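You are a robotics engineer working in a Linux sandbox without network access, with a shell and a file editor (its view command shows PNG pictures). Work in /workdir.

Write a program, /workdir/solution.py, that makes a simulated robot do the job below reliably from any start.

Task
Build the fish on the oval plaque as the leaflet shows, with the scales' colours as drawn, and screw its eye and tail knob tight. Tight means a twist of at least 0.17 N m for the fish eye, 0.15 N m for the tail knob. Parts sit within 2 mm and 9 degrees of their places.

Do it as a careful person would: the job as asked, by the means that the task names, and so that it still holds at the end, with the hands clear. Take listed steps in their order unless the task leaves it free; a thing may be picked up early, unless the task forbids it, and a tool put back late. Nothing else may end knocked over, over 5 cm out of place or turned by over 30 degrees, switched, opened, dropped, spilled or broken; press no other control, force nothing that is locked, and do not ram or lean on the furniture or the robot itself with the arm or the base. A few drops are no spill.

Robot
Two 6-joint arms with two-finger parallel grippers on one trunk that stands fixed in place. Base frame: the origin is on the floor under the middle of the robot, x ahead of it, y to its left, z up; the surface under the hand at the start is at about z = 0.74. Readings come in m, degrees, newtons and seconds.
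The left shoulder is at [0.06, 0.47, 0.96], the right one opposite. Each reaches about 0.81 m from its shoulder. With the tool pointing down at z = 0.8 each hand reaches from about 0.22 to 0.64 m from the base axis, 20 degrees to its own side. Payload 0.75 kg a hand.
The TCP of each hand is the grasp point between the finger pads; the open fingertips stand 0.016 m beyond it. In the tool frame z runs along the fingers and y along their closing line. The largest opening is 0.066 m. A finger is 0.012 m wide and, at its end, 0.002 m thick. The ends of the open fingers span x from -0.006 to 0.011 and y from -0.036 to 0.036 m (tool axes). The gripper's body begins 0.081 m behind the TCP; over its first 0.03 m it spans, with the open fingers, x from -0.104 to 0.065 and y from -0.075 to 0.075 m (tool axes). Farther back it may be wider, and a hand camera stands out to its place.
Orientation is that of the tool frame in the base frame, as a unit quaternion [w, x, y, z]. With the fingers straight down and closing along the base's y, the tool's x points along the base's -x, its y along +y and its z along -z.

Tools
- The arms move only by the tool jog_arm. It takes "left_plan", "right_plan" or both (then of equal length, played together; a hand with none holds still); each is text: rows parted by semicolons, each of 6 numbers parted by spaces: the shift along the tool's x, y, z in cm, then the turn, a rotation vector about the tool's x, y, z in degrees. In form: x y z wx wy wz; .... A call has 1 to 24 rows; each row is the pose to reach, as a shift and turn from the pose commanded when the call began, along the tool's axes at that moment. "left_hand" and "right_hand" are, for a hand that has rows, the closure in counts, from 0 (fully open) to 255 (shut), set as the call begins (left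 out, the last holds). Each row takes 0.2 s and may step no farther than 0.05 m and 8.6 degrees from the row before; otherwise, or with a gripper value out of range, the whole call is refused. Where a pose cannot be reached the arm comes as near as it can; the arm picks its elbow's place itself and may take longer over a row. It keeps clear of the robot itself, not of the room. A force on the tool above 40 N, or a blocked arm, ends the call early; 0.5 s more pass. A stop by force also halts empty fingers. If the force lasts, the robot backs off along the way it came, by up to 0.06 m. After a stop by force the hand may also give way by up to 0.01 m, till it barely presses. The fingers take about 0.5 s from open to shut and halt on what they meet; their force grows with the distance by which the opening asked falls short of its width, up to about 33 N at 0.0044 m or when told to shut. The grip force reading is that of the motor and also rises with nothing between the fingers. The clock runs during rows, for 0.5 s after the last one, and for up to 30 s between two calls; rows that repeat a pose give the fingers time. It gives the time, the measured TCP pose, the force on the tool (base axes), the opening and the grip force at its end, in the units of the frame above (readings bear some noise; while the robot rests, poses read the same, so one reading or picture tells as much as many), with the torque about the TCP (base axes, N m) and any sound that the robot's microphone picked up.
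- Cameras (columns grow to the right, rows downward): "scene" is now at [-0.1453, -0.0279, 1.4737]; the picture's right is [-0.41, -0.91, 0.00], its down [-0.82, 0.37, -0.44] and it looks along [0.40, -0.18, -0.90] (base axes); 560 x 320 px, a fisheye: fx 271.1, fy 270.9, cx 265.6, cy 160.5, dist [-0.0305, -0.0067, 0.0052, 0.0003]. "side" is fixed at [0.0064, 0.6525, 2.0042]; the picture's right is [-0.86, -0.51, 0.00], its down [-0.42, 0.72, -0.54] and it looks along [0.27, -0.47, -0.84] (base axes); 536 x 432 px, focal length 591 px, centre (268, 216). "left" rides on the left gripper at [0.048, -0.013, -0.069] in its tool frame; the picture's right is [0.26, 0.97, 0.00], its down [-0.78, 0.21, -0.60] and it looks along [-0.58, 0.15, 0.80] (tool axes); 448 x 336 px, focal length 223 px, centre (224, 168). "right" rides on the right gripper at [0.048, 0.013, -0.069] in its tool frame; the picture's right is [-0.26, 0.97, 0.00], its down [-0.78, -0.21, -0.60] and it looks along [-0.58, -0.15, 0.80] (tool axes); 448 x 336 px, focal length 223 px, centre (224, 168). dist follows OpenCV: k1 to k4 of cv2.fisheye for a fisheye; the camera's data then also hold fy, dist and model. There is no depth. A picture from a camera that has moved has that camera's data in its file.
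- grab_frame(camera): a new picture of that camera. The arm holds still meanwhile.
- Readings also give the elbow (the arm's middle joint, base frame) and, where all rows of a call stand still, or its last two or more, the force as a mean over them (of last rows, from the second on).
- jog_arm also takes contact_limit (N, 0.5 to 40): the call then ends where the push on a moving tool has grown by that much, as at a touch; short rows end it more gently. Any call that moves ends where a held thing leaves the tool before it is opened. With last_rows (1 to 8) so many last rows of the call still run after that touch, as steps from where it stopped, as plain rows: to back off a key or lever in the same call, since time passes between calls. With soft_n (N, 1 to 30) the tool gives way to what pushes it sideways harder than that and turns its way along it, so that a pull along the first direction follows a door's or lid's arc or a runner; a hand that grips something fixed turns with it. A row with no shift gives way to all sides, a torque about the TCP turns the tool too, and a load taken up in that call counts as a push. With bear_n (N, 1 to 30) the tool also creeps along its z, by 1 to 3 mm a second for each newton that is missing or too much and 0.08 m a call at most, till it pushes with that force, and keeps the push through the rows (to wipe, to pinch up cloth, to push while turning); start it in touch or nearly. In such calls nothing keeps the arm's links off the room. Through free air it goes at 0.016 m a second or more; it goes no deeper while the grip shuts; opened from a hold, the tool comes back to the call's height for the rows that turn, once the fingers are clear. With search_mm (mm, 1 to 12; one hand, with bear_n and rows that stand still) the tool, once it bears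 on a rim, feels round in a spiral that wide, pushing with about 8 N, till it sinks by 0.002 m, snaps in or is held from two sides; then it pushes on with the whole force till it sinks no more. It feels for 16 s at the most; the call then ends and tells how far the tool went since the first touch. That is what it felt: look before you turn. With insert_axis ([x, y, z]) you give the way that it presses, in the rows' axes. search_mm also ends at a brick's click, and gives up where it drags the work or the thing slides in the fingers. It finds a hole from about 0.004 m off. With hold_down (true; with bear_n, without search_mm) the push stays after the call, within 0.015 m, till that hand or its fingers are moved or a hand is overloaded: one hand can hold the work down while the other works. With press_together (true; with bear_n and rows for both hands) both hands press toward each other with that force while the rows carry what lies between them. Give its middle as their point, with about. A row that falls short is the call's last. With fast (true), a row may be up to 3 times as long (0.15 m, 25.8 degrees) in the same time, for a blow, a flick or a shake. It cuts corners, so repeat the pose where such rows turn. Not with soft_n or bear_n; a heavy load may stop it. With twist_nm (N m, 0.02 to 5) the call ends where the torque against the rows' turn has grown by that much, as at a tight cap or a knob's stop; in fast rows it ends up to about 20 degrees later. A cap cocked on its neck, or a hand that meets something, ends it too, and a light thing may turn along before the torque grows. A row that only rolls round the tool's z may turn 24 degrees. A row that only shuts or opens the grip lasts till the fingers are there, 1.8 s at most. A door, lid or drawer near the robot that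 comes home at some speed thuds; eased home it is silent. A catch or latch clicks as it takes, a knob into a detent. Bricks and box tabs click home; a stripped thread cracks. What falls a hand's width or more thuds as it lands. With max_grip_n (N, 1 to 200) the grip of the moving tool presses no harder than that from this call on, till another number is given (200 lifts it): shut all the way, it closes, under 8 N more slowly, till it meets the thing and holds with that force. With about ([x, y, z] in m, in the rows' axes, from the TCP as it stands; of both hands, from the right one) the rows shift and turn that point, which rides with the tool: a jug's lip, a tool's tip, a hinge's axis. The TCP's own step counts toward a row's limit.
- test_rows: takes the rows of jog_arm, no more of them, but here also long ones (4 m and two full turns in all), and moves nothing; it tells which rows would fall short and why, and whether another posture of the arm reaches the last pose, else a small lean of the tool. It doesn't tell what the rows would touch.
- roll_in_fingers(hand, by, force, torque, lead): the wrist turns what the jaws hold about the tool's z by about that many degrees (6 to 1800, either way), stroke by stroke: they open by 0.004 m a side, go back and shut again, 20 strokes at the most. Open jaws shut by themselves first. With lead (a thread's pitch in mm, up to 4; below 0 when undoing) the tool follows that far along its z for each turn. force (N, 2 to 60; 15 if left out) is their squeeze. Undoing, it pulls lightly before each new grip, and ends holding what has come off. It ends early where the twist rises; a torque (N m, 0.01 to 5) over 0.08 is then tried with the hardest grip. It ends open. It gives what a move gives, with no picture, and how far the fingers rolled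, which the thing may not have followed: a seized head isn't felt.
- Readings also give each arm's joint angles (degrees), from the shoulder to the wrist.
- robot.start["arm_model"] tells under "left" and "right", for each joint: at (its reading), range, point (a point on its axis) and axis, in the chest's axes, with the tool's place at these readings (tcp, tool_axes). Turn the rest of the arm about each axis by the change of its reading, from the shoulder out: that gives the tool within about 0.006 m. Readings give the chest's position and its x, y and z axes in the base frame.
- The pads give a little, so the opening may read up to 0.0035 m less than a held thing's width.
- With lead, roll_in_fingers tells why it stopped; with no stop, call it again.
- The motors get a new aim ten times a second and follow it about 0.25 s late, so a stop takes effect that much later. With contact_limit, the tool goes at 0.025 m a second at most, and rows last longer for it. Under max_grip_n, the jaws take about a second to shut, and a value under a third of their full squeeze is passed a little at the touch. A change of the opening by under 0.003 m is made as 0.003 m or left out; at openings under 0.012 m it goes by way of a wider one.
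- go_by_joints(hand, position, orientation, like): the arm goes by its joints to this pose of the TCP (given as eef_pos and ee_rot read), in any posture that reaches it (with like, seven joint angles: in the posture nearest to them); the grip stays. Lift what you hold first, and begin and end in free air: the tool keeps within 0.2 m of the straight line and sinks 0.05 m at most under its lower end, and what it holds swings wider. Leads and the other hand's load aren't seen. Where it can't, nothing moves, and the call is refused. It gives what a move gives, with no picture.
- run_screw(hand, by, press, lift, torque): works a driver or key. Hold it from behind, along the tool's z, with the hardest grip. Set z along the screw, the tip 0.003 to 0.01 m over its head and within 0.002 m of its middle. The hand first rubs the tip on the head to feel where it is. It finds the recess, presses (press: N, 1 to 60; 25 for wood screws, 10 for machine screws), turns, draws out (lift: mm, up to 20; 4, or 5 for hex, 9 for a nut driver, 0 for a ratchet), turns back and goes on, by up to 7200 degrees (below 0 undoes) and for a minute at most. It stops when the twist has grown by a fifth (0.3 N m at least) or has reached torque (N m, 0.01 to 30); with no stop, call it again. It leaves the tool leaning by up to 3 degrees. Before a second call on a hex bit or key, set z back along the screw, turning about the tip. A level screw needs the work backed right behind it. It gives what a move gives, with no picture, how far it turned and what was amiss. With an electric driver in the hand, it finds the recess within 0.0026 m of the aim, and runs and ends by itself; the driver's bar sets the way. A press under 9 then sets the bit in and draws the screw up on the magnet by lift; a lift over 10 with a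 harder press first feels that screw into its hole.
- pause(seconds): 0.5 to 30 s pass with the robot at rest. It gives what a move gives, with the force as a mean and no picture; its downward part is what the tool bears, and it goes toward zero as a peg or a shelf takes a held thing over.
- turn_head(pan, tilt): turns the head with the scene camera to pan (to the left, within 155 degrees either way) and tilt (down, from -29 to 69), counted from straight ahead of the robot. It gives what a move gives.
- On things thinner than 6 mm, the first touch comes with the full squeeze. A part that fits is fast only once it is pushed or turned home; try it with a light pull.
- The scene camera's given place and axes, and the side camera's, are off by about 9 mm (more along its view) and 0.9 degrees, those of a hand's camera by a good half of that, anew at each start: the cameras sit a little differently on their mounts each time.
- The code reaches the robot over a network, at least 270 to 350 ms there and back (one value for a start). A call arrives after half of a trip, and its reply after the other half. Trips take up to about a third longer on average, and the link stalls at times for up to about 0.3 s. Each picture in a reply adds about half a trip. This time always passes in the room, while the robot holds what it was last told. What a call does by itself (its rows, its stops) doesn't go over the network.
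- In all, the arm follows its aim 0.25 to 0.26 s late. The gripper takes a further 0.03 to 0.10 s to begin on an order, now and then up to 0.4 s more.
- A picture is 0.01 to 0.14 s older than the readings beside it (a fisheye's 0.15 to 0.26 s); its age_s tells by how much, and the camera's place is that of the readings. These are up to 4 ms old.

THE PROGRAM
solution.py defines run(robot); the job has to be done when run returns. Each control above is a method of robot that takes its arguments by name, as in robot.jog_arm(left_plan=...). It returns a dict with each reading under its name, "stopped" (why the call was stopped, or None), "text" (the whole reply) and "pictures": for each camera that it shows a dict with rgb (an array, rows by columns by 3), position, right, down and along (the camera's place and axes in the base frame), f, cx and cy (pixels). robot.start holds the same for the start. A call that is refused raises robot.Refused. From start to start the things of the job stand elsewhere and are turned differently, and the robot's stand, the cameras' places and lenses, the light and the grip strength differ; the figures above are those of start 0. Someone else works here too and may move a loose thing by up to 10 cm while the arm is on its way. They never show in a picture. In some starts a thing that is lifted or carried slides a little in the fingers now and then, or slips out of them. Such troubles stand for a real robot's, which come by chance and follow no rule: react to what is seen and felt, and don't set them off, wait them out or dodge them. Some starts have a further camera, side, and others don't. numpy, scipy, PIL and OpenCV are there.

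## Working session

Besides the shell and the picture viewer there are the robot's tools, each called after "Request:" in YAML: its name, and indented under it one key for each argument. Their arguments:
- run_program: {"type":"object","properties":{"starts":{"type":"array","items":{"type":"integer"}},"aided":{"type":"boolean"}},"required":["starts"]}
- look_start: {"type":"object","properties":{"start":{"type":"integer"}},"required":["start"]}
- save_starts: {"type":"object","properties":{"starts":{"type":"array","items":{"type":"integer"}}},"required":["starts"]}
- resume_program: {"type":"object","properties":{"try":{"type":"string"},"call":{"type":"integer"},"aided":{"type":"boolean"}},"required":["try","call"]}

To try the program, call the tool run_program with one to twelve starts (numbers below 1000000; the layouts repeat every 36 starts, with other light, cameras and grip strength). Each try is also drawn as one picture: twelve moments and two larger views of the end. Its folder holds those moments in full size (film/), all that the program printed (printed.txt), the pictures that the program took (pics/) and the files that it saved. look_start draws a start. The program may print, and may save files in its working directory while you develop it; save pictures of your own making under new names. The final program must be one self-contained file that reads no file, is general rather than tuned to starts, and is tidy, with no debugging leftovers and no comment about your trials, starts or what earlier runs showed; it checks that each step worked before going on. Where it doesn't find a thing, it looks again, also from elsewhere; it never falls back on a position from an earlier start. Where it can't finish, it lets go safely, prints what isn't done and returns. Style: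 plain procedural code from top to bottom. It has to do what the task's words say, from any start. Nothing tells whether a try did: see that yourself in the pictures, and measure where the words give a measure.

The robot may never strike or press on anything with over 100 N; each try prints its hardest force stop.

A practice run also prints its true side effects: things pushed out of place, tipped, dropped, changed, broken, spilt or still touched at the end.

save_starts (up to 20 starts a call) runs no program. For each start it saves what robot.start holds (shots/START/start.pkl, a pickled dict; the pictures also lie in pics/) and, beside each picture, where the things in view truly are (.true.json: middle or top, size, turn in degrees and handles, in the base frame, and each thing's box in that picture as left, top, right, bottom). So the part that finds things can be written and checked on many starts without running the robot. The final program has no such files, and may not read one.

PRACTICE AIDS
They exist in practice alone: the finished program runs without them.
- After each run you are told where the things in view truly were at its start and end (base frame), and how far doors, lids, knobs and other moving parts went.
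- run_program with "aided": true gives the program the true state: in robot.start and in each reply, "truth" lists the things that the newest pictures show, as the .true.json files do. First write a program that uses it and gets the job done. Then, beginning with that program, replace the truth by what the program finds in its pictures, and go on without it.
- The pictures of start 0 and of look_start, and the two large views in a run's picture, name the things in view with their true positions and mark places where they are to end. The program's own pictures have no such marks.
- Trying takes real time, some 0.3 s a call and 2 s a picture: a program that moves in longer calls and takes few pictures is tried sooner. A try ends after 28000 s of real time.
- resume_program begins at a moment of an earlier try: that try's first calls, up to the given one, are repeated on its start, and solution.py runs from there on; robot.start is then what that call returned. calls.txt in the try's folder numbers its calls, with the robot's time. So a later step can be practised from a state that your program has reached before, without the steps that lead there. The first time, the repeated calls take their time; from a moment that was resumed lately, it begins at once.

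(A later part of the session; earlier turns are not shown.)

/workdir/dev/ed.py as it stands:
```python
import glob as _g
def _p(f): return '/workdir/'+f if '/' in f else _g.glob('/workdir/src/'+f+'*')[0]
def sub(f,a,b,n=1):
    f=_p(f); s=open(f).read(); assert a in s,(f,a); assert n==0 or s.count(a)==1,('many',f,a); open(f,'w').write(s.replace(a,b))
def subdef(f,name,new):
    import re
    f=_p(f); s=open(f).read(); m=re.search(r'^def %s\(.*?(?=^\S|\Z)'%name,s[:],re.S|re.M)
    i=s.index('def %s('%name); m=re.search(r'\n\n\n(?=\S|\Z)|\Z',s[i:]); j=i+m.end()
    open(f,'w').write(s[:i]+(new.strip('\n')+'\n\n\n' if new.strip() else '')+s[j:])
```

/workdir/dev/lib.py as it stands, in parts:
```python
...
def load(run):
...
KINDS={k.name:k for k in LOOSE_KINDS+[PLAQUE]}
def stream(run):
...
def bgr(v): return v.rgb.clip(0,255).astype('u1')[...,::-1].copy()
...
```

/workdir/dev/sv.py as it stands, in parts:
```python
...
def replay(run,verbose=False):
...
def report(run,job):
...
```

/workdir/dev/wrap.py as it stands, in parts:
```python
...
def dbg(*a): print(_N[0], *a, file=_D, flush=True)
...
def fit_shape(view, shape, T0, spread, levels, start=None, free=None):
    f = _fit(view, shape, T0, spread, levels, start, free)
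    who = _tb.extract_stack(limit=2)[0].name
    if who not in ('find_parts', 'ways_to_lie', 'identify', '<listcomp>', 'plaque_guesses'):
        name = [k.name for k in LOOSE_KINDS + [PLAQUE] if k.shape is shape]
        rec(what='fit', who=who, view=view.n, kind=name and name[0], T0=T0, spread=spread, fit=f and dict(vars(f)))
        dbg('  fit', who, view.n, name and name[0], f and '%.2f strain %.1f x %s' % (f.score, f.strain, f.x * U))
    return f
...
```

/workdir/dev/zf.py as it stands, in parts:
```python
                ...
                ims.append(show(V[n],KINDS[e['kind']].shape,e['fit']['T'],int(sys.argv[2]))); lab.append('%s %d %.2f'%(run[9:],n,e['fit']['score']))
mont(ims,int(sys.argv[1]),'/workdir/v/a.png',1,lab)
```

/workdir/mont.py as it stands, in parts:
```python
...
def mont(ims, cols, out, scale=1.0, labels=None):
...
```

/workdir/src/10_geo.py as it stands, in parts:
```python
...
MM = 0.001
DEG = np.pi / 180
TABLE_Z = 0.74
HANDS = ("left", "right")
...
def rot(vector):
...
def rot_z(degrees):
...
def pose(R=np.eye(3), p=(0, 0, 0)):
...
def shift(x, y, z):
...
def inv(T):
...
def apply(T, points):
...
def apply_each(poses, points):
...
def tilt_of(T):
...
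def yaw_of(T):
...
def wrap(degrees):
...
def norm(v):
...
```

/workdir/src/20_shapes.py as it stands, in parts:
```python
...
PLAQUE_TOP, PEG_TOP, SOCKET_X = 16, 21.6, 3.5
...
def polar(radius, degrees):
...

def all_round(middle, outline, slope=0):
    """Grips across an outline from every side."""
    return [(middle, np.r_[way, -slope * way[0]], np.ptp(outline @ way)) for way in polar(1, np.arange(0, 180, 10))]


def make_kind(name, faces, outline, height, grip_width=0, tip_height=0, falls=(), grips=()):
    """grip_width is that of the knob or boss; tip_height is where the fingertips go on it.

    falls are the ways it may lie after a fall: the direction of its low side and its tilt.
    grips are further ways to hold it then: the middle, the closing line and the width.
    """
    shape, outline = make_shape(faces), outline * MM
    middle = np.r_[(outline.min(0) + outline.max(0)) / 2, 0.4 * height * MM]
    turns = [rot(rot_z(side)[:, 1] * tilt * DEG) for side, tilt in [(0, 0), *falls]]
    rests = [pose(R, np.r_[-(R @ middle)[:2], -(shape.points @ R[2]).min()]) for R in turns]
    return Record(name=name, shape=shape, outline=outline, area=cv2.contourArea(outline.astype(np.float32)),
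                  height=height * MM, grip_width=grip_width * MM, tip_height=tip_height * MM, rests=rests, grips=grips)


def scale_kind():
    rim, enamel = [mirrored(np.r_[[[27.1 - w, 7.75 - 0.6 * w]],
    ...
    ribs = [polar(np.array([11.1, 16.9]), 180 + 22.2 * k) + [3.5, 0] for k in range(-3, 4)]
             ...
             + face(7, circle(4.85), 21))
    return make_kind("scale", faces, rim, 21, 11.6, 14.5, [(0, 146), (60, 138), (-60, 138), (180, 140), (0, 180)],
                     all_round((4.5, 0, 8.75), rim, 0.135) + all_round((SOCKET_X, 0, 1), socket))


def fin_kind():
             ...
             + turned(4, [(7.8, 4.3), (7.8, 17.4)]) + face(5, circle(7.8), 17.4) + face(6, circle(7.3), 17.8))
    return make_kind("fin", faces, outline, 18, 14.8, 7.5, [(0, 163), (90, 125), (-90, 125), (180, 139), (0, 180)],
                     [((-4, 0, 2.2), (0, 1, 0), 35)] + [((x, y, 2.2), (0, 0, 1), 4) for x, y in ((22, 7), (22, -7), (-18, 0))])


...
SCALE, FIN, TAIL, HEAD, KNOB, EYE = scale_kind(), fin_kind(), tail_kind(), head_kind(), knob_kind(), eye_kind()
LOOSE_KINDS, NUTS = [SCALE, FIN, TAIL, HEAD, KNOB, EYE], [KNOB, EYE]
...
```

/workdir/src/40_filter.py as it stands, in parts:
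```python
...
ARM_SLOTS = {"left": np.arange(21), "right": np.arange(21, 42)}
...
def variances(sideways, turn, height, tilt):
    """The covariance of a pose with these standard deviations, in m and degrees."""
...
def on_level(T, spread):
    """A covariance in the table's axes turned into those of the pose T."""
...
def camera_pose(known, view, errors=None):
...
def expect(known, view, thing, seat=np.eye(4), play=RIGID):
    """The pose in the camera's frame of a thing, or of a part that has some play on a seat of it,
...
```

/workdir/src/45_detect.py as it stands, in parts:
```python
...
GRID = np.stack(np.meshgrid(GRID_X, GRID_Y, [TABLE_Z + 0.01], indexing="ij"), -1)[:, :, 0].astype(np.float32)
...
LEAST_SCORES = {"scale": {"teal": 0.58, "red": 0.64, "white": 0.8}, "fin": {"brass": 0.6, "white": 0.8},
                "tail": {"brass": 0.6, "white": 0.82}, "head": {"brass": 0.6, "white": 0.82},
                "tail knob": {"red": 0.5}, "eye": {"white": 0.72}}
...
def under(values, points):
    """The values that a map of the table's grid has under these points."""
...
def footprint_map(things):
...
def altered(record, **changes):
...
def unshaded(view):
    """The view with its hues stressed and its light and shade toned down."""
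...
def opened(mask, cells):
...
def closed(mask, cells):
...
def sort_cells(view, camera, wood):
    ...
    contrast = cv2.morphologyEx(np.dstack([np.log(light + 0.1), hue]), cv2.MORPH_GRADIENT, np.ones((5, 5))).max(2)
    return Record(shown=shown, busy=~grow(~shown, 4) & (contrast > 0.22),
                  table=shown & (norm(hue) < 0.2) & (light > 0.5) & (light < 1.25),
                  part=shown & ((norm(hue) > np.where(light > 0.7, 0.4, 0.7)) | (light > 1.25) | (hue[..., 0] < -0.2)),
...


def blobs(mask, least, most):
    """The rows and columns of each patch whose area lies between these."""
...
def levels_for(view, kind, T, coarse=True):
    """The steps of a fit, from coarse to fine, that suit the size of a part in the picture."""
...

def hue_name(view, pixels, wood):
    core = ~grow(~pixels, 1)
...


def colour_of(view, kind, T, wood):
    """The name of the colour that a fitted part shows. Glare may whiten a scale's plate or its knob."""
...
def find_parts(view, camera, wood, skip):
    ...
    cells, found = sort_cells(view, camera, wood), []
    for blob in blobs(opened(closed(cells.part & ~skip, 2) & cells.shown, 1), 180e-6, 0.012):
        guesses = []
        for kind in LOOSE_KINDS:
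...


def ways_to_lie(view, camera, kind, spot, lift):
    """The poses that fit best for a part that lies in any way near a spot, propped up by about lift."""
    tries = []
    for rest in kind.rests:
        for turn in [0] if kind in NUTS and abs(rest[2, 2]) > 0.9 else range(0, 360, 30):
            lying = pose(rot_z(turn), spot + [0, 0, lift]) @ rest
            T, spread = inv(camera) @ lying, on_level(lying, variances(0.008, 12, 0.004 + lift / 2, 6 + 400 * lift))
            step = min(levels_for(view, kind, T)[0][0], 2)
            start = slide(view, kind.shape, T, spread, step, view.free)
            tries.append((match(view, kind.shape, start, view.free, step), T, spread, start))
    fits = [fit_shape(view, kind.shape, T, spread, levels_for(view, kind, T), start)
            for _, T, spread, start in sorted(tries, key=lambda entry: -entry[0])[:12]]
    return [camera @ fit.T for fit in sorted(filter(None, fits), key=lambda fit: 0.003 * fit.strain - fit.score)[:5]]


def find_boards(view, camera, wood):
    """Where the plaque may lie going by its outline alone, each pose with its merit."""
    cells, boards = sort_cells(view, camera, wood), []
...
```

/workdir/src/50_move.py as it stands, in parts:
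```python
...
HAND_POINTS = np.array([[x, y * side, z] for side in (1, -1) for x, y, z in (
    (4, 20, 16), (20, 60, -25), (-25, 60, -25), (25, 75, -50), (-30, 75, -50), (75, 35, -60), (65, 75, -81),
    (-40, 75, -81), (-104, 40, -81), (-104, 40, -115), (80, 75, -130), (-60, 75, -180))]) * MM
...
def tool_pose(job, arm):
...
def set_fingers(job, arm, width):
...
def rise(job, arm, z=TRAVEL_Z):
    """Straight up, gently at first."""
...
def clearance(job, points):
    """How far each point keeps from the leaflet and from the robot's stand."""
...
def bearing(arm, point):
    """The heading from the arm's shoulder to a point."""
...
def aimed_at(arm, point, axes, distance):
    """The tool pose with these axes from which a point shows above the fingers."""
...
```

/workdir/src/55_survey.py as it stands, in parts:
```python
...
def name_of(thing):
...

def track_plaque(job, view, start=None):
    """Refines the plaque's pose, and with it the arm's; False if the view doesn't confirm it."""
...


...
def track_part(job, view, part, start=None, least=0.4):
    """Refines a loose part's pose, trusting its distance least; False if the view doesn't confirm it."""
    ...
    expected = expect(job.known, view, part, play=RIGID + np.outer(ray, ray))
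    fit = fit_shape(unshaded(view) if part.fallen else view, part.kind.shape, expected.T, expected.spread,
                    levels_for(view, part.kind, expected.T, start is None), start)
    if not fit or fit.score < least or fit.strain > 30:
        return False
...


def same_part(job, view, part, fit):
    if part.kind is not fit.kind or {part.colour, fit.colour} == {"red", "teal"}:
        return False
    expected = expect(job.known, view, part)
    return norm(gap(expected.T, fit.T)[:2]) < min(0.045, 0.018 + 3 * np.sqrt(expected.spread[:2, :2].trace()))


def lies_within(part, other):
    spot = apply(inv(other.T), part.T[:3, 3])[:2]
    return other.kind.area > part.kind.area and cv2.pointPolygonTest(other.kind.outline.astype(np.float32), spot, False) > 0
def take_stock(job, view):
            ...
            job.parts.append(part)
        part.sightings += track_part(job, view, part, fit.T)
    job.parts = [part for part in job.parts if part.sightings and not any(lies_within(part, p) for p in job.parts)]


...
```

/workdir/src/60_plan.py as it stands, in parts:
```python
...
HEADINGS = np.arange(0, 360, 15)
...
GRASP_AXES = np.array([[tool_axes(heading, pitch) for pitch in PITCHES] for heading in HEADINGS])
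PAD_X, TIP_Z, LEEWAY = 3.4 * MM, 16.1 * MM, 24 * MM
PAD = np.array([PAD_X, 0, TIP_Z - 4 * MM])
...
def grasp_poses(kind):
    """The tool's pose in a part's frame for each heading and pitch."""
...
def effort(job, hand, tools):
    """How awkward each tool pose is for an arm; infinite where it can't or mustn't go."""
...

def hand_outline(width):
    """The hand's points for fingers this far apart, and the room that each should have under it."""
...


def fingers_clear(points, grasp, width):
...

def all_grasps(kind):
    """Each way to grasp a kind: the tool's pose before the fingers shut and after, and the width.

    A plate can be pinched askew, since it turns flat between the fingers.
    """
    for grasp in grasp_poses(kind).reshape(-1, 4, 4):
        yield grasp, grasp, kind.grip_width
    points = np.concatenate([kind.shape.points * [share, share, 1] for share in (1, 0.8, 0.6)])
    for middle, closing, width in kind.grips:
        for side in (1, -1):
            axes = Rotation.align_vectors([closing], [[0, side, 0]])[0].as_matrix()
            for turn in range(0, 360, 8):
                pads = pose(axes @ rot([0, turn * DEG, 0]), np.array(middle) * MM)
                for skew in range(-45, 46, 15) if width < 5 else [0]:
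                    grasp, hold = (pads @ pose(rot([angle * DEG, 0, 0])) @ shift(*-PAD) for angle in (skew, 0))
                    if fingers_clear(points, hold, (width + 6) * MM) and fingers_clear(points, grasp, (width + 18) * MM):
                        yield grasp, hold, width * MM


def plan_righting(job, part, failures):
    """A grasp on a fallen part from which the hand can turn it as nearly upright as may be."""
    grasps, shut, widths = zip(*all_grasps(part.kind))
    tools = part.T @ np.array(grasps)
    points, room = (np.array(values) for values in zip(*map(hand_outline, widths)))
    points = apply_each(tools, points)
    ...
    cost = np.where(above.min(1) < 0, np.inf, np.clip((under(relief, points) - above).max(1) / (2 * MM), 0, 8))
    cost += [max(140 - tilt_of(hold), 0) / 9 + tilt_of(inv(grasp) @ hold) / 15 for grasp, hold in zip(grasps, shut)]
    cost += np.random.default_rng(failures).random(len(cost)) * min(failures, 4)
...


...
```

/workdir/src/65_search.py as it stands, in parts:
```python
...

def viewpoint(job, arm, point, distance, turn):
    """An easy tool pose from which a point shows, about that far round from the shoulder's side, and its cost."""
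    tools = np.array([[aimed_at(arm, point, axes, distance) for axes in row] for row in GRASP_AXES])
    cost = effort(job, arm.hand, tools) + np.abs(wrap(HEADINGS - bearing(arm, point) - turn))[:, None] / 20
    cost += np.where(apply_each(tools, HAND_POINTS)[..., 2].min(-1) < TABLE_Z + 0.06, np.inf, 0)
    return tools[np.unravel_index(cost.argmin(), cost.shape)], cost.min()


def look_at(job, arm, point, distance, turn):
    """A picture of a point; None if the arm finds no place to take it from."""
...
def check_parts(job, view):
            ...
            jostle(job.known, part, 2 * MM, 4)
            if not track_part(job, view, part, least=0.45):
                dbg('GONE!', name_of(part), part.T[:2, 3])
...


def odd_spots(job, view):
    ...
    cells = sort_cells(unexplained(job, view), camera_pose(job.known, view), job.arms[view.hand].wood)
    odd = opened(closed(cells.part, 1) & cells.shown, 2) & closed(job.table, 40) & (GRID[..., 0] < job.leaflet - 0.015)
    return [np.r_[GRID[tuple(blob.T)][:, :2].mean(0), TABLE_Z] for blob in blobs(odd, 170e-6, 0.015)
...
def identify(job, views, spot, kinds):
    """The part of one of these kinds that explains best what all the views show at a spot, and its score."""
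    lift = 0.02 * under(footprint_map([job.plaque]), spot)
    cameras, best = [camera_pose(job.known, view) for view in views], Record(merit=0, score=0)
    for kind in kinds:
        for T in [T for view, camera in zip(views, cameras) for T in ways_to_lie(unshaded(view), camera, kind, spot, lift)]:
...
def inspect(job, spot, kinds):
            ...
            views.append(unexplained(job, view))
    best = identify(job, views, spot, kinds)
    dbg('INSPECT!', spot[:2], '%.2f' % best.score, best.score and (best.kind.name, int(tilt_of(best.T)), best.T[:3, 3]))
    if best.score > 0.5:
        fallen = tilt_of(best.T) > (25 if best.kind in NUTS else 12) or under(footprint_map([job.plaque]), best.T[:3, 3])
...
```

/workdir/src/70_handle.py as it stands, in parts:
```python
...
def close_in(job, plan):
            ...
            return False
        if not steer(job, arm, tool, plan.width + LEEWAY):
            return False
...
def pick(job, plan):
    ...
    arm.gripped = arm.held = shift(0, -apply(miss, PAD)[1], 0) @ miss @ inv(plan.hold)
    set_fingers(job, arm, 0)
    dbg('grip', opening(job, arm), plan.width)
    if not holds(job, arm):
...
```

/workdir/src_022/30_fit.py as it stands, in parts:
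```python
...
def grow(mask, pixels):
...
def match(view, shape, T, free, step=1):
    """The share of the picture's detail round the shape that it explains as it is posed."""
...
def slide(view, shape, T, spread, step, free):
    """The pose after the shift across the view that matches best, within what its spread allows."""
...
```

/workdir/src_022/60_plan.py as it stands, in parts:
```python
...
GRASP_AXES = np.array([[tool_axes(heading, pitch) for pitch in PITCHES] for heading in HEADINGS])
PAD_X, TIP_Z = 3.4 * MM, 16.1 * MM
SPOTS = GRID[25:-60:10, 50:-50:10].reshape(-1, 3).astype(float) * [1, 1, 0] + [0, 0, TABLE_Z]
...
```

```bash
cd /workdir && cat > dev/id0.py <<'E'
exec(open('/workdir/dev/lib.py').read())
import re
out=[]
for s in (36,37,42,43,44,47,48,49,51):
    run='023_start%d'%s; L,V=stream(run); tr=None
    J=pickle.load(open(glob.glob('runs/'+run+'/job_*.pkl')[0],'rb'))
    for l in open('runs/'+run+'/dbg.txt'):
        if 'TRIAL' in l: tr=l.split('! ')[1].strip()
        m=re.match(r"(\d+) INSPECT! \[(.*?)\] (\S+) \('(.*?)', (\d+)",l)
        if not m: continue
        n=int(m[1]); ks=[k for k in V if k<=n][-2:]; spot=np.r_[np.array(m[2].split(),float),TABLE_Z]
        T=[e['r']['truth'] for e in L if e['what']=='call' and e['n']<=n and e['r'].get('truth')][-1]
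        t=min(T,key=lambda t:norm(t['centre'][:2]-spot[:2])); lab=(t['name'].split()[-1],t['tilt']) if norm(t['centre'][:2]-spot[:2])<.03 else ('?'+tr,-1)
        out.append(dict(id='%d:%d'%(s,n),views=[altered(V[k],rgb=V[k].rgb.astype('u1')) for k in ks],spot=spot,lab=lab,old=(m[3],m[4],m[5]),wood=J['arms'][V[ks[0]].hand].wood))
pickle.dump(out,open('cache/ident.pk','wb')); print(len(out))
E
python3 dev/id0.py; python3 - <<'E'
exec(open('/workdir/dev/ed.py').read())
sub('45','''def hue_name(''','''def fit_loose(view, kind, T, spread, start=None):
    """Fits a loose part both in the picture as it is and without its shadows, and scores it in both."""
    if kind in NUTS:
        view = altered(view, rgb=cv2.medianBlur(view.rgb.astype(np.uint8), 2 * int(0.45 / norm(T[:3, 3])) + 1).astype(np.float32))
    hued, levels = unshaded(view), levels_for(view, kind, T)
    plain, shadeless = (fit_shape(picture, kind.shape, T, spread, levels, start) for picture in (view, hued))
    fits = [plain, shadeless, shadeless and fit_shape(view, kind.shape, T, spread, levels[-1:], shadeless.T)]
    for fit in filter(None, fits):
        fit.score = np.mean([match(picture, kind.shape, fit.T, view.free) for picture in (view, hued)])
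    return max(filter(None, fits), key=lambda fit: fit.score - 0.001 * fit.strain, default=None)


def hue_name(''')
subdef('45','ways_to_lie','''
def ways_to_lie(view, camera, kind, spot, lift):
    """The poses that fit best for each way in which a part may lie near a spot, propped up by about lift."""
    view, ways = unshaded(view), []
    for rest in kind.rests:
        tries = []
        for turn in [0] if kind in NUTS and abs(rest[2, 2]) > 0.9 else range(0, 360, 20):
            lying = pose(rot_z(turn), spot + [0, 0, lift]) @ rest
            T, spread = inv(camera) @ lying, on_level(lying, variances(0.008, 12, 0.004 + lift / 2, 6 + 400 * lift))
            step = min(levels_for(view, kind, T)[0][0], 2)
            start = slide(view, kind.shape, T, spread, step, view.free)
            tries.append((match(view, kind.shape, start, view.free, step), T, spread, start))
        fits = [fit_shape(view, kind.shape, T, spread, levels_for(view, kind, T), start)
                for _, T, spread, start in sorted(tries, key=lambda entry: -entry[0])[:4]]
        ways += sorted(filter(None, fits), key=lambda fit: 0.003 * fit.strain - fit.score)[:4 if kind in NUTS else 1]
    return [camera @ fit.T for fit in ways if fit.score > max(way.score for way in ways) - 0.2]
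''')
subdef('65','identify','''
def identify(views, cameras, spot, lift, kinds, wood):
    """The part of one of these kinds that explains best what all the views show at a spot, and its score."""
    best = Record(merit=0, score=0)
    for kind in kinds:
        for T in [T for view, camera in zip(views, cameras) for T in ways_to_lie(view, camera, kind, spot, lift)]:
            fits = [fit_loose(view, kind, inv(camera) @ T, variances(0.004, 3, 0.004, 3)) for view, camera in zip(views, cameras)]
            colours = [fit and colour_of(view, kind, fit.T, wood) for view, fit in zip(views, fits)]
            if all(colours) and (kind is SCALE or set(colours) & set(LEAST_SCORES[kind.name])):
                score = np.mean([fit.score for fit in fits]) - (0.2 if set(colours) == {"white"} and kind is not EYE else 0)
                merit = (score - 0.002 * sum(fit.strain for fit in fits)) * kind.area ** 0.08
                if merit > best.merit:
                    best = Record(merit=merit, score=score, kind=kind, T=cameras[-1] @ fits[-1].T, colours=colours)
    return best
''')
E
cat > dev/id1.py <<'E'
exec(open('/workdir/dev/lib.py').read())
D=pickle.load(open('cache/ident.pk','rb')); t=time.time(); S=[]
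for d in D[int(sys.argv[1])::2]:
    if d['lab'][1]in(0,1,2) and d['lab'][0]=='scale' and int(d['id'].split(':')[1])%3: continue
    vs=[altered(v,rgb=v.rgb.astype('f4')) for v in d['views']]
    b=identify(vs,[v.C for v in vs],d['spot'],0,[SCALE,FIN,KNOB,EYE] if d['lab'][1]<0 else [KINDS.get(d['lab'][0],SCALE)],d['wood'])
    ok=b.score and b.kind.name==d['lab'][0] and abs(tilt_of(b.T)-d['lab'][1])<7
    S.append(b.score)
    if not ok or b.score<.6: print(d['id'],d['lab'],*d['old'],'->','%.2f'%b.score,b.score and (b.kind.name,int(tilt_of(b.T)),b.colours),flush=True)
print(len(S),(time.time()-t)/len(S))
E
(timeout 560 python3 dev/id1.py 0 > /tmp/a0 & timeout 560 python3 dev/id1.py 1 > /tmp/a1; wait; cat /tmp/a0 /tmp/a1 | tr -d "'()[]," | sort -V)
```

```text
160
36:151 ?tail knob -1 0.68 tail knob 89 -> 0.72 tail knob 91 red red
36:176 ?tail knob -1 0.74 tail knob 4 -> 0.77 tail knob 3 red red
36:194 ?eye -1 0.64 eye 86 -> 0.75 eye 86 white white
36:324 fin 166 0.47 fin 165 -> 0.51 fin 165 brass brass
36:334 fin 166 0.47 fin 165 -> 0.52 fin 165 brass brass
36:344 fin 166 0.47 fin 166 -> 0.51 fin 166 brass brass
37:198 scale 138 0.64 scale 139 -> 0.77 scale 0 red red
37:259 ?tail knob -1 0.69 tail knob 5 -> 0.76 tail knob 3 red red
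42:66 ?tail knob -1 0.85 tail knob 176 -> 0.90 tail knob 178 red red
42:91 ?tail knob -1 0.56 tail knob 87 -> 0.64 tail knob 88 red red
42:120 ?tail knob -1 0.77 tail knob 4 -> 0.81 tail knob 2 red red
42:211 scale 142 0.54 scale 145 -> 0.58 scale 146 brass brass
42:223 scale 142 0.78 scale 1 -> 0.81 scale 0 teal teal
42:368 ?eye -1 0.55 eye 90 -> 0.57 eye 82 brass white
42:382 ?eye -1 0.58 eye 89 -> 0.53 eye 94 white white
42:396 ?eye -1 0.57 eye 89 -> 0.53 eye 82 white white
42:414 ?eye -1 0.57 eye 90 -> 0.57 eye 93 white white
42:428 ?eye -1 0.54 eye 89 -> 0.57 eye 82 brass white
42:442 ?eye -1 0.56 eye 90 -> 0.56 eye 82 brass white
43:185 ?tail knob -1 0.79 tail knob 3 -> 0.83 tail knob 4 red red
44:194 scale 41 0.50 scale 17 -> 0.50 scale 14 teal teal
44:274 ?eye -1 0.92 eye 178 -> 0.93 eye 177 white white
44:312 fin 153 0.56 eye 92 -> 0.42 fin 160 brass brass
44:376 scale 41 0.55 tail knob 96 -> 0.51 scale 10 teal teal
44:408 scale 41 0.42 scale 11 -> 0.52 scale 11 teal teal
44:416 scale 41 0.37 scale 11 -> 0.52 scale 12 teal teal
44:422 ?red scale -1 0.68 fin 110 -> 0.56 eye 97 white white
44:436 ?red scale -1 0.66 scale 139 -> 0.56 eye 95 white white
47:142 ?eye -1 0.43 eye 87 -> 0.71 fin 177 brass brass
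47:163 ?fin -1 0.44 eye 88 -> 0.52 eye 87 white white
47:202 ?fin -1 0.44 eye 87 -> 0.52 eye 86 white white
47:231 ?tail knob -1 0.54 tail knob 91 -> 0.55 eye 90 white white
47:249 ?tail knob -1 0.46 eye 89 -> 0.58 tail knob 93 red red
```

```bash
cd /workdir && python3 - <<'E'
exec(open('/workdir/dev/ed.py').read())
sub('20','''[(0, 146), (60, 138), (-60, 138), (180, 140), (0, 180)],
                     all_round((4.5, 0, 8.75), rim, 0.135) + all_round((SOCKET_X, 0, 1), socket))''',
'''falls,
                     all_round((4.5, 0, 8.75), rim, 0, 0.135) + all_round((SOCKET_X, 0, 1), socket, 5))''')
sub('20','''    return make_kind("scale"''','''    falls = [(0, 146), (60, 138), (-60, 138), (180, 140), (0, 180), (155, 39), (-155, 39)]
    return make_kind("scale"''')
subdef('20','all_round','''
def all_round(middle, outline, cost=0, slope=0):
    """Grips across an outline from every side."""
    return [(middle, np.r_[way, -slope * way[0]], np.ptp(outline @ way), cost) for way in polar(1, np.arange(0, 180, 10))]
''')
sub('20','''[((-4, 0, 2.2), (0, 1, 0), 35)] + [((x, y, 2.2), (0, 0, 1), 4) for x, y in ((22, 7), (22, -7), (-18, 0))])''','''[((-4, 0, 2.2), (0, 1, 0), 35, 0)] + pinches)''')
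sub('20','''    return make_kind("fin"''','''    pinches = [((x, y, 2.2), (0, 0, 1), 4, 0) for x, y in ((22, 7), (22, -7), (-18, 0))]
    return make_kind("fin"''')
sub('20','the middle, the closing line and the width.','the middle, the closing line, the width and a cost.')
sub('55','''    fit = fit_shape(unshaded(view) if part.fallen else view, part.kind.shape, expected.T, expected.spread,
                    levels_for(view, part.kind, expected.T, start is None), start)
''','''    fit = fit_loose(view, part.kind, expected.T, expected.spread, start)
''')
sub('45','levels_for(view, kind, T)\n    plain','levels_for(view, kind, T, start is None)\n    plain')
sub('60','PAD_X, TIP_Z, LEEWAY = 3.4 * MM, 16.1 * MM, 24 * MM','PAD_X, TIP_Z = 3.4 * MM, 16.1 * MM')
sub('60','''def hand_outline(''','''def gape(width):
    """How far the fingers open to go round this width."""
    return width + (0.024 if width < 0.03 else 0.013)


def hand_outline(''')
subdef('60','all_grasps','''
def all_grasps(kind):
    """Each way to grasp a kind: the tool's pose before the fingers shut and after, the width and a cost.

    A plate can be pinched askew, since it turns flat between the fingers.
    """
    for grasp in grasp_poses(kind).reshape(-1, 4, 4):
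        yield grasp, grasp, kind.grip_width, 0
    points = np.concatenate([kind.shape.points * [share, share, 1] for share in (1, 0.8, 0.6)])
    for (middle, closing, width, cost), side in product(kind.grips, (1, -1)):
        axes = Rotation.align_vectors([closing], [[0, side, 0]])[0].as_matrix()
        for turn, depth, skew in product(range(0, 360, 8), (0, 2.5), range(-45, 46, 15) if width < 5 else [0]):
            pads = pose(axes @ rot([0, turn * DEG, 0]), np.array(middle) * MM)
            grasp, hold = (pads @ pose(rot([angle * DEG, 0, 0])) @ shift(*[0, 0, depth * MM] - PAD) for angle in (skew, 0))
            if fingers_clear(points, hold, (width + 6) * MM) and fingers_clear(points, grasp, (width + 18) * MM):
                yield grasp, hold, width * MM, cost + abs(skew) / 15 + (depth == 0) + 0.7 * (width > 41)
''')
sub('60','''    grasps, shut, widths = zip(*all_grasps(part.kind))''','''    grasps, shut, widths, costs = zip(*all_grasps(part.kind))''')
sub('60','zip(*map(hand_outline, widths))','zip(*(hand_outline(gape(width)) for width in widths))')
sub('60','''[max(140 - tilt_of(hold), 0) / 9 + tilt_of(inv(grasp) @ hold) / 15 for grasp, hold in zip(grasps, shut)]''','''np.add(costs, [max(140 - tilt_of(hold), 0) / 9 for hold in shut])''')
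sub('70','plan.width + LEEWAY','gape(plan.width)')
sub('70','''    set_fingers(job, arm, 0)
    dbg('grip\'''','''    set_fingers(job, arm, 0)
    if part.fallen:
        rise(job, arm, tool_pose(job, arm)[2, 3] + 0.015)
    dbg('grip\'''')
subdef('65','viewpoint','''
def viewpoint(job, arm, point, distance, turn):
    """An easy tool pose from which a point shows, about that far round from the shoulder's side, and its cost."""
    extras = np.array([0, 0.015, 0.03, 0.06])
    tools = np.array([[[aimed_at(arm, point, axes, distance + extra) for extra in extras] for axes in row] for row in GRASP_AXES])
    cost = effort(job, arm.hand, tools) + np.abs(wrap(HEADINGS - bearing(arm, point) - turn))[:, None, None] / 20 + 60 * extras
    cost += np.where(apply_each(tools, HAND_POINTS)[..., 2].min(-1) < TABLE_Z + 0.06, np.inf, 0)
    return tools[np.unravel_index(cost.argmin(), cost.shape)], cost.min()
''')
sub('65','least=0.45','least=0.35')
sub('65','''    best = identify(job, views, spot, kinds)
''','''    lift = 0.02 * under(footprint_map([job.plaque]), spot)
    best = identify(views, [camera_pose(job.known, view) for view in views], spot, lift, kinds, arm.wood)
''')
sub('65',', colours=colours)',')')
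sub('65','best.score > 0.5','best.score > 0.45')
sub('65','''    odd = opened(closed(cells.part, 1) & cells.shown, 2) & closed(job.table, 40) & (GRID[..., 0] < job.leaflet - 0.015)''','''    odd = opened(closed(cells.part, 1) & cells.shown, 2) & closed(job.table, 40) & (clearance(job, GRID) > 0.015)''')
E
head -12 src/10_geo.py; cat dev/m1.py
```

```text
"""Builds the fish on the oval plaque and screws its tail knob and eye tight."""
from types import SimpleNamespace as Record

import cv2
import numpy as np
from scipy.ndimage import map_coordinates, median_filter
from scipy.spatial.transform import Rotation

cv2.setNumThreads(1)
MM = 0.001
DEG = np.pi / 180
TABLE_Z = 0.74
exec(open('/workdir/dev/sv.py').read())
runs=sorted(os.path.basename(r) for r in glob.glob('/workdir/runs/02[01]_*'))[int(sys.argv[1])::2]
for run in runs:
    job=replay(run); report(run,job)
    for t in job.parts+[job.plaque]+job.steps: t.kind=t.kind.name
    pickle.dump(job,open('/workdir/cache/job_'+run+'.j','wb'))
```

```bash
cd /workdir && sed -i 's/^from types import/from itertools import product\nfrom types import/' src/10_geo.py && cat dev/sv.py && (timeout 570 python3 dev/m1.py 0 > /tmp/a0 2>&1 & timeout 570 python3 dev/m1.py 1 > /tmp/a1 2>&1; wait; cat /tmp/a0 /tmp/a1)
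```

```text
exec(open('/workdir/dev/lib.py').read())
from collections import Counter
def dbg(*a): pass
def first_views(run,n=20):
    f=open('/workdir/runs/'+run+'/log.bin','rb'); V=[]; truth={}
    while len(V)<n:
        try: e=pickle.load(f)
        except EOFError: break
        if e['what']=='view':
            v=Record(**e['view']); v.rgb=v.rgb.astype('f4'); V.append(v)
        if e['what']=='call':
            for t in e['r'].get('truth') or []: truth[(t['name'],round(t['centre'][0],2),round(t['centre'][1],2))]=t
    return V,list(truth.values())
def replay(run,verbose=False):
    V,truth=first_views(run); it=iter(V); G=globals()
    job=Record(robot=None,reading={h+'_width':.066 for h in HANDS},known=new_filter(),arms={},plaque=None,parts=[],fitted=[],steps=leaflet_steps(),lost={},table=np.zeros(GRID.shape[:2],bool),paper=np.zeros(GRID.shape[:2],bool),leaflet=np.full(len(GRID_Y),np.inf))
    for h in HANDS:
        m=[v.mount for v in V if v.hand==h][0]
        job.arms[h]=Record(hand=h,command=np.eye(4),stated_mount=m,mount=m,wood=None,load=None)
    def look(job,arm):
        v=next(it); v.mount=arm.mount; v.free=~finger_mask(v,arm.mount); enter_view(job.known,v); return v
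    G['look']=look; G['swing']=lambda *a:True; G['spot_efforts']=lambda j:None
    try: ok=survey(job)
    except StopIteration: ok=False
    job.V=V; job.truth=truth; job.ok=ok
    return job
def report(run,job):
    if not job.ok: print(run,'NO PLAQUE'); return
    want=Counter(name_of(s) for s in leaflet_steps()); have=Counter(name_of(p) for p in job.parts)
    t=[t for t in job.truth if 'plaque' in t['name']]
    pe=(apply(job.plaque.T,OVAL_MIDDLE)[:2]-t[0]['centre'][:2])*1e3 if t else None
    print(run,'missing',dict(want-have),'extra',dict(have-want),'plaque',pe,t and '%.1f'%wrap(yaw_of(job.plaque.T)-t[0]['yaw']),flush=True)
if __name__=='__main__' and sys.argv[0].endswith('sv.py'):
    for run in sorted(sum([[os.path.basename(r) for r in glob.glob('/workdir/runs/%s%s'%(a,'' if '_' in a else '_*'))] for a in sys.argv[1:]],[])):
        report(run,replay(run))
020_start14 missing {} extra {} plaque [-1.52 -3.46] -0.4
020_start20 missing {} extra {} plaque [ 6.17 -0.37] 0.5
020_start3 missing {} extra {} plaque [-5.7  1.3] -0.1
021_start36 missing {} extra {} plaque [-2.01 -4.36] -0.3
021_start40 missing {'red scale': 1, 'tail knob': 1, 'eye': 1} extra {} plaque [7.7  5.71] 0.4
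021_start42 missing {} extra {} plaque [-2.04 -0.82] 0.0
021_start44 missing {} extra {} plaque [-2.38 -0.39] -0.3
021_start47 missing {} extra {} plaque [ 2.35 -1.12] -0.2
021_start49 missing {} extra {} plaque [ 1.13 -0.86] 0.0
020_start2 missing {} extra {} plaque [ 4.91 -3.27] 0.4
020_start27 missing {'teal scale': 1} extra {} plaque [4.12 1.01] -0.4
020_start9 missing {'red scale': 1} extra {} plaque [ -2.54 -11.33] -1.7
021_start37 missing {} extra {} plaque [-0.44 -6.8 ] -0.5
021_start41 missing {'teal scale': 1, 'white scale': 2, 'eye': 1} extra {} plaque [ 7.44 -2.72] -0.2
021_start43 missing {} extra {} plaque [-0.16  0.72] -0.4
021_start46 missing {'eye': 1} extra {} plaque [-2.56 -2.41] -1.7
021_start48 missing {} extra {} plaque [ 0.1  -0.53] -0.2
021_start51 missing {} extra {'red scale': 1, 'teal scale': 3, 'fin': 1} plaque [ 25.   -12.43] -2.7
```

```bash
cd /workdir && cat > dev/m2.py <<'E'
exec(open('/workdir/dev/sv.py').read())
_ab=absorb
def absorb(known,things,expected,fit):
    _ab(known,things,expected,fit)
    import traceback
    w=traceback.extract_stack(limit=2)[0].name
    if w=='track_plaque' or fit.strain>8: print(' ',w,'%.2f strain %.1f'%(fit.score,fit.strain),fit.x*U,things[0].T[:3,3]*1e3)
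for run in sys.argv[1:]:
    job=replay(run); report(run,job)
    for h in HANDS: print(h,job.known.x[ARM_SLOTS[h]][:12])
    for p in job.parts:
        off={'scale':5.3,'fin':13.7,'tail':-25}.get(p.kind.name,0); c=apply(p.T,[off*MM,0,0])[:2]
        t=min(job.truth,key=lambda t:norm(t['centre'][:2]-c)); print('%s(%d) %s'%(name_of(p)[:4],p.sightings,np.round((c-t['centre'][:2])*1e3).astype(int)),end='; ')
    print()
    mont([bgr(v) for v in job.V],5,'/workdir/v/a.png',.6,[str(i) for i in range(20)])
E
python3 dev/m2.py 021_start41 021_start51
```

```text
  track_plaque 0.80 strain 0.4 [ 0.01 -0.    0.09 -1.49  0.03  0.01] [ 422.65 -166.02  740.  ]
  track_plaque 0.81 strain 1.1 [-0.87  0.38 -0.04 -0.42  0.29 -0.32] [ 424.71 -166.78  740.  ]
  track_plaque 0.81 strain 0.3 [ 0.93  0.04  0.38  0.06 -0.13  0.05] [ 424.19 -166.21  740.01]
  track_plaque 0.78 strain 0.7 [ 1.32 -0.95 -0.17 -0.26 -0.22  0.11] [ 424.55 -166.34  740.01]
  track_plaque 0.77 strain 0.8 [-0.46 -1.92 -0.11 -0.28  0.18 -0.02] [ 424.49 -166.24  740.01]
  track_part 0.85 strain 10.1 [-2.73 -3.   -1.45  0.2  -0.34  0.3 ] [ 424.97 -165.71  740.15]
021_start41 missing {'teal scale': 1, 'white scale': 2, 'eye': 1} extra {} plaque [ 7.44 -2.72] -0.2
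left [ 1.72 -1.2   0.01 -4.02 -1.24  1.59  0.   -0.5  -0.07  7.43  1.48  0.  ]
right [ 0.28 -0.04 -0.35 -1.72 -0.78 -1.67  0.    0.43 -0.9   7.32  2.32  0.  ]
red (1) [-181   87]; head(1) [-141   -6]; tail(2) [-93  23]; tail(3) [ 6 -4]; fin(5) [ 7 -6]; fin(1) [ 5 -5]; red (1) [10 -1]; red (3) [21 -4]; teal(4) [13 -1]; teal(4) [14 -3]; red (5) [16 -1]; red (1) [6 0]; teal(5) [20 -1]; red (2) [9 3]; whit(1) [12  2]; 
  track_plaque 0.74 strain 2.8 [ 0.01 -0.    5.79 -1.18 -3.63 -0.01] [ 397.56 -167.69  740.01]
  track_plaque 0.75 strain 0.8 [ 1.76 -0.06  0.46 -0.18 -0.05  0.01] [ 397.22 -168.2   740.01]
  track_plaque 0.75 strain 0.5 [ 0.59  0.36  0.24  0.18  0.02 -0.08] [ 397.01 -168.33  740.01]
  track_plaque 0.74 strain 1.5 [-0.68 -0.95  0.25 -0.29  0.29 -0.02] [ 397.66 -168.98  740.01]
  track_plaque 0.75 strain 0.9 [ 0.79 -0.44 -0.11  0.03 -0.3   0.07] [ 397.52 -169.01  740.01]
  track_part 0.48 strain 14.3 [-37.97  -6.43   4.     0.34   2.22   1.77] [ 400.66 -172.47  740.33]
  track_part 0.86 strain 10.3 [ 3.06 -1.44 -1.41 -0.58  0.04  0.71] [ 406.36 -178.28  740.31]
  track_part 0.94 strain 8.3 [10.29  1.71  3.87 -0.02 -0.98  1.46] [ 409.79 -181.76  740.3 ]
021_start51 missing {} extra {'red scale': 1, 'teal scale': 3, 'fin': 1} plaque [ 25.   -12.43] -2.7
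left [-3.14 -0.76  0.34  0.22  0.55 -0.82  0.   -0.31  0.69  7.43  1.95  0.  ]
right [-2.59  0.26 -0.2   1.11 -3.32 -0.09  0.   -0.49 -1.05  7.54  2.34  0.  ]
eye(4) [-46  36]; red (1) [35 -6]; teal(3) [ 28 -21]; head(3) [-130   38]; tail(5) [ 15 -18]; red (4) [-29 -16]; teal(1) [ 39 -11]; red (1) [ 38 -13]; teal(1) [ 37 -17]; fin(4) [ 18 -24]; fin(3) [ 14 -27]; tail(1) [-125  -99]; whit(5) [-21 -21]; whit(1) [-28 -12]; red (3) [-29 107]; red (2) [-26 -16]; teal(2) [-23 -12]; teal(4) [-24 -17]; teal(3) [-29 -24]; whit(5) [-12 -15]; fin(1) [ -27 -101]; red (2) [-18 -28]; teal(1) [-40 -28]; red (3) [-10 -26]; 
```

View /workdir/v/a.png

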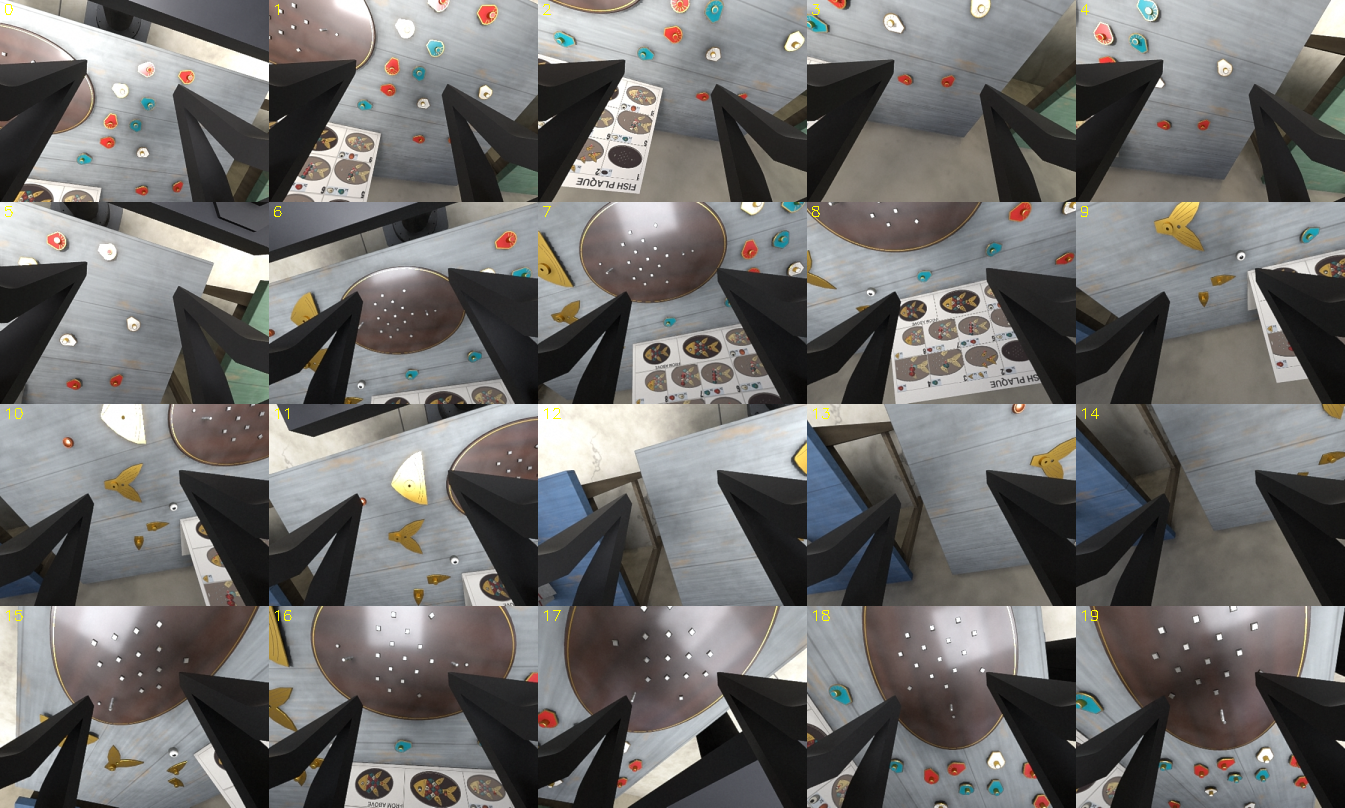

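```bash
cd /workdir && python3 - <<'E'
exec(open('/workdir/dev/ed.py').read())
subdef('55','same_part','''
def same_part(job, view, part, fit):
    if part.kind is not fit.kind or {part.colour, fit.colour} == {"red", "teal"}:
        return False
    expected = expect(job.known, view, part)
    apart = inv(expected.T) @ fit.T
    near = norm(apart[:2, 3]) < min(0.045, 0.018 + 3 * np.sqrt(expected.spread[:2, :2].trace()))
    return near and (part.kind in NUTS or abs(yaw_of(apart)) < 20 or norm(apart[:2, 3]) < 0.012)
''')
sub('55','track_part(job, view, part, fit.T)','track_part(job, view, part, fit.T, 0.55)')
E
python3 dev/m2.py 021_start51 021_start40 021_start41 | grep -v track_plaque
```

```text
021_start51 missing {} extra {} plaque [9.37 2.39] 0.3
left [ 0.79 -0.39 -0.03  0.55  0.39 -0.73  0.   -0.25  0.04  7.42  1.83  0.  ]
right [ 0.09 -0.18  0.14  1.15 -3.51 -0.36  0.   -0.24 -0.47  7.53  2.16  0.  ]
eye(4) [-52  63]; red (1) [3 4]; teal(4) [12  5]; head(3) [-134   52]; tail(5) [14  4]; red (3) [8 8]; teal(5) [6 7]; red (4) [8 8]; teal(4) [9 8]; fin(4) [14  6]; fin(3) [15  6]; tail(1) [-122  -84]; whit(5) [6 9]; whit(1) [6 6]; red (3) [ -7 120]; teal(2) [6 7]; whit(5) [ 3 10]; red (2) [ 8 13]; red (3) [ 7 13]; 
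  track_part 0.79 strain 10.7 [-0.01  0.57  9.44  0.27  0.85  0.08] [ 401.73 -411.98  740.2 ]
  track_part 0.87 strain 12.5 [  9.89 -14.1  -12.87  -0.38   0.84  -2.14] [ 401.81 -410.92  740.26]
021_start40 missing {'red scale': 1, 'tail knob': 1, 'eye': 1} extra {} plaque [7.7  5.71] 0.4
left [ 2.12 -0.48  0.21 -1.87  1.27 -4.17  0.   -0.32  0.2   7.59  2.1   0.  ]
right [-0.12  0.21 -0.25  2.3  -1.66 -1.34  0.   -1.14 -1.06  7.44  2.6   0.  ]
whit(4) [ 9 10]; red (2) [6 6]; whit(2) [8 8]; red (2) [ -75 -126]; red (2) [6 8]; teal(3) [8 9]; teal(3) [9 8]; teal(5) [10 11]; red (5) [4 9]; tail(5) [14  4]; head(1) [-201  -24]; fin(3) [17  6]; fin(3) [16  4]; whit(1) [6 4]; red (1) [7 7]; teal(1) [2 7]; 
  track_part 0.85 strain 10.1 [-2.73 -3.   -1.45  0.2  -0.34  0.3 ] [ 424.97 -165.71  740.15]
021_start41 missing {'teal scale': 1, 'white scale': 2, 'eye': 1} extra {} plaque [ 7.44 -2.72] -0.2
left [ 1.72 -1.2   0.01 -4.02 -1.24  1.59  0.   -0.5  -0.07  7.43  1.48  0.  ]
right [ 0.28 -0.04 -0.35 -1.72 -0.78 -1.67  0.    0.43 -0.9   7.32  2.32  0.  ]
red (1) [-181   87]; head(1) [-141   -6]; tail(2) [-93  23]; tail(3) [ 6 -4]; fin(5) [ 7 -6]; fin(1) [ 5 -5]; red (1) [10 -1]; red (3) [21 -4]; teal(4) [13 -1]; teal(4) [14 -3]; red (5) [16 -1]; red (1) [6 0]; teal(5) [20 -1]; red (2) [9 3]; whit(1) [12  2]; 
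```

View /workdir/v/a.png

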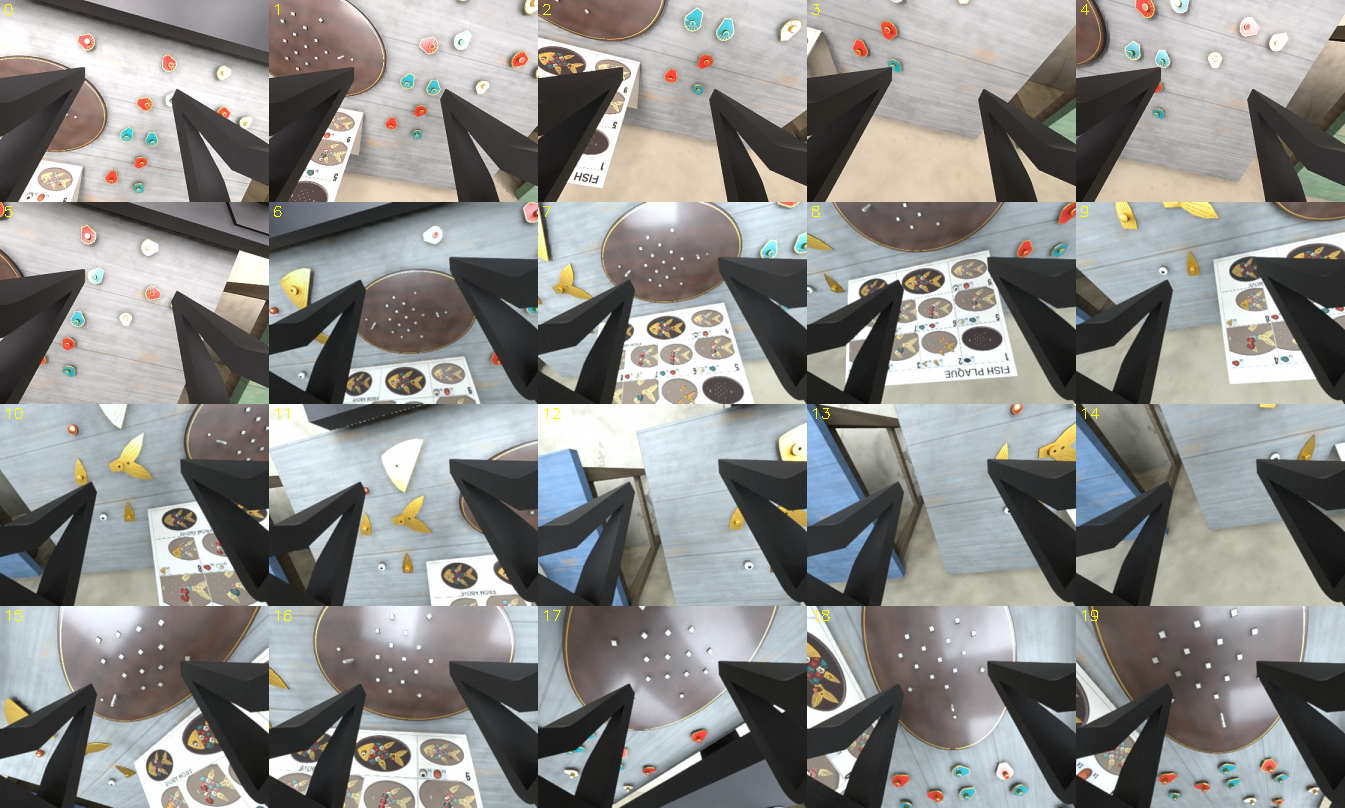

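```bash
cd /workdir && python3 - <<'E'
exec(open('/workdir/dev/ed.py').read())
sub('45','''    return Record(shown=shown, busy=~grow(~shown, 4) & (contrast > 0.22),
''','''    busy = ~grow(~shown, 4) & (contrast > 0.22)
    return Record(shown=shown, busy=busy, outlined=opened(~grow(~closed(busy, 5), 2), 3),
''')
sub('45','''    for blob in blobs(opened(closed(cells.part & ~skip, 2) & cells.shown, 1), 180e-6, 0.012):
''','''    coloured = opened(closed(cells.part & ~skip, 2) & cells.shown, 1)
    for blob in [*blobs(coloured, 180e-6, 0.012), *blobs(cells.outlined & ~grow(skip, 4), 180e-6, 0.012)]:
        if footprint_map([altered(fit, T=camera @ fit.T) for fit in found])[tuple(blob.T)].mean() > 0.25:
            continue
''')
E
(timeout 570 python3 dev/m1.py 0 > /tmp/a0 2>&1 & timeout 570 python3 dev/m1.py 1 > /tmp/a1 2>&1; wait; cat /tmp/a0 /tmp/a1)
```

```text
020_start14 missing {} extra {} plaque [-2.05 -3.66] -0.4
020_start20 missing {} extra {} plaque [5.94 0.06] 0.5
020_start3 missing {} extra {} plaque [-6.93  2.94] -0.1
021_start36 missing {} extra {} plaque [-1.79 -4.68] -0.4
021_start40 missing {} extra {} plaque [7.86 3.39] 0.1
021_start42 missing {} extra {} plaque [-2.04 -0.82] 0.0
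021_start44 missing {} extra {} plaque [-2.38 -0.39] -0.3
021_start47 missing {} extra {} plaque [ 2.35 -1.12] -0.2
021_start49 missing {} extra {} plaque [ 1.13 -0.86] 0.0
020_start2 missing {} extra {} plaque [ 4.91 -3.27] 0.4
020_start27 missing {} extra {} plaque [4.58 0.67] -0.5
020_start9 missing {'red scale': 1} extra {} plaque [ -2.61 -11.4 ] -1.7
021_start37 missing {} extra {} plaque [ 0.8  -7.08] -0.6
021_start41 missing {'teal scale': 1, 'white scale': 2} extra {} plaque [ 8.02 -3.05] -0.4
021_start43 missing {} extra {} plaque [-0.16  0.72] -0.4
021_start46 missing {} extra {} plaque [-2.1  -2.13] -1.6
021_start48 missing {} extra {} plaque [-0.22 -0.26] -0.1
021_start51 missing {} extra {} plaque [9.84 2.  ] 0.1
```

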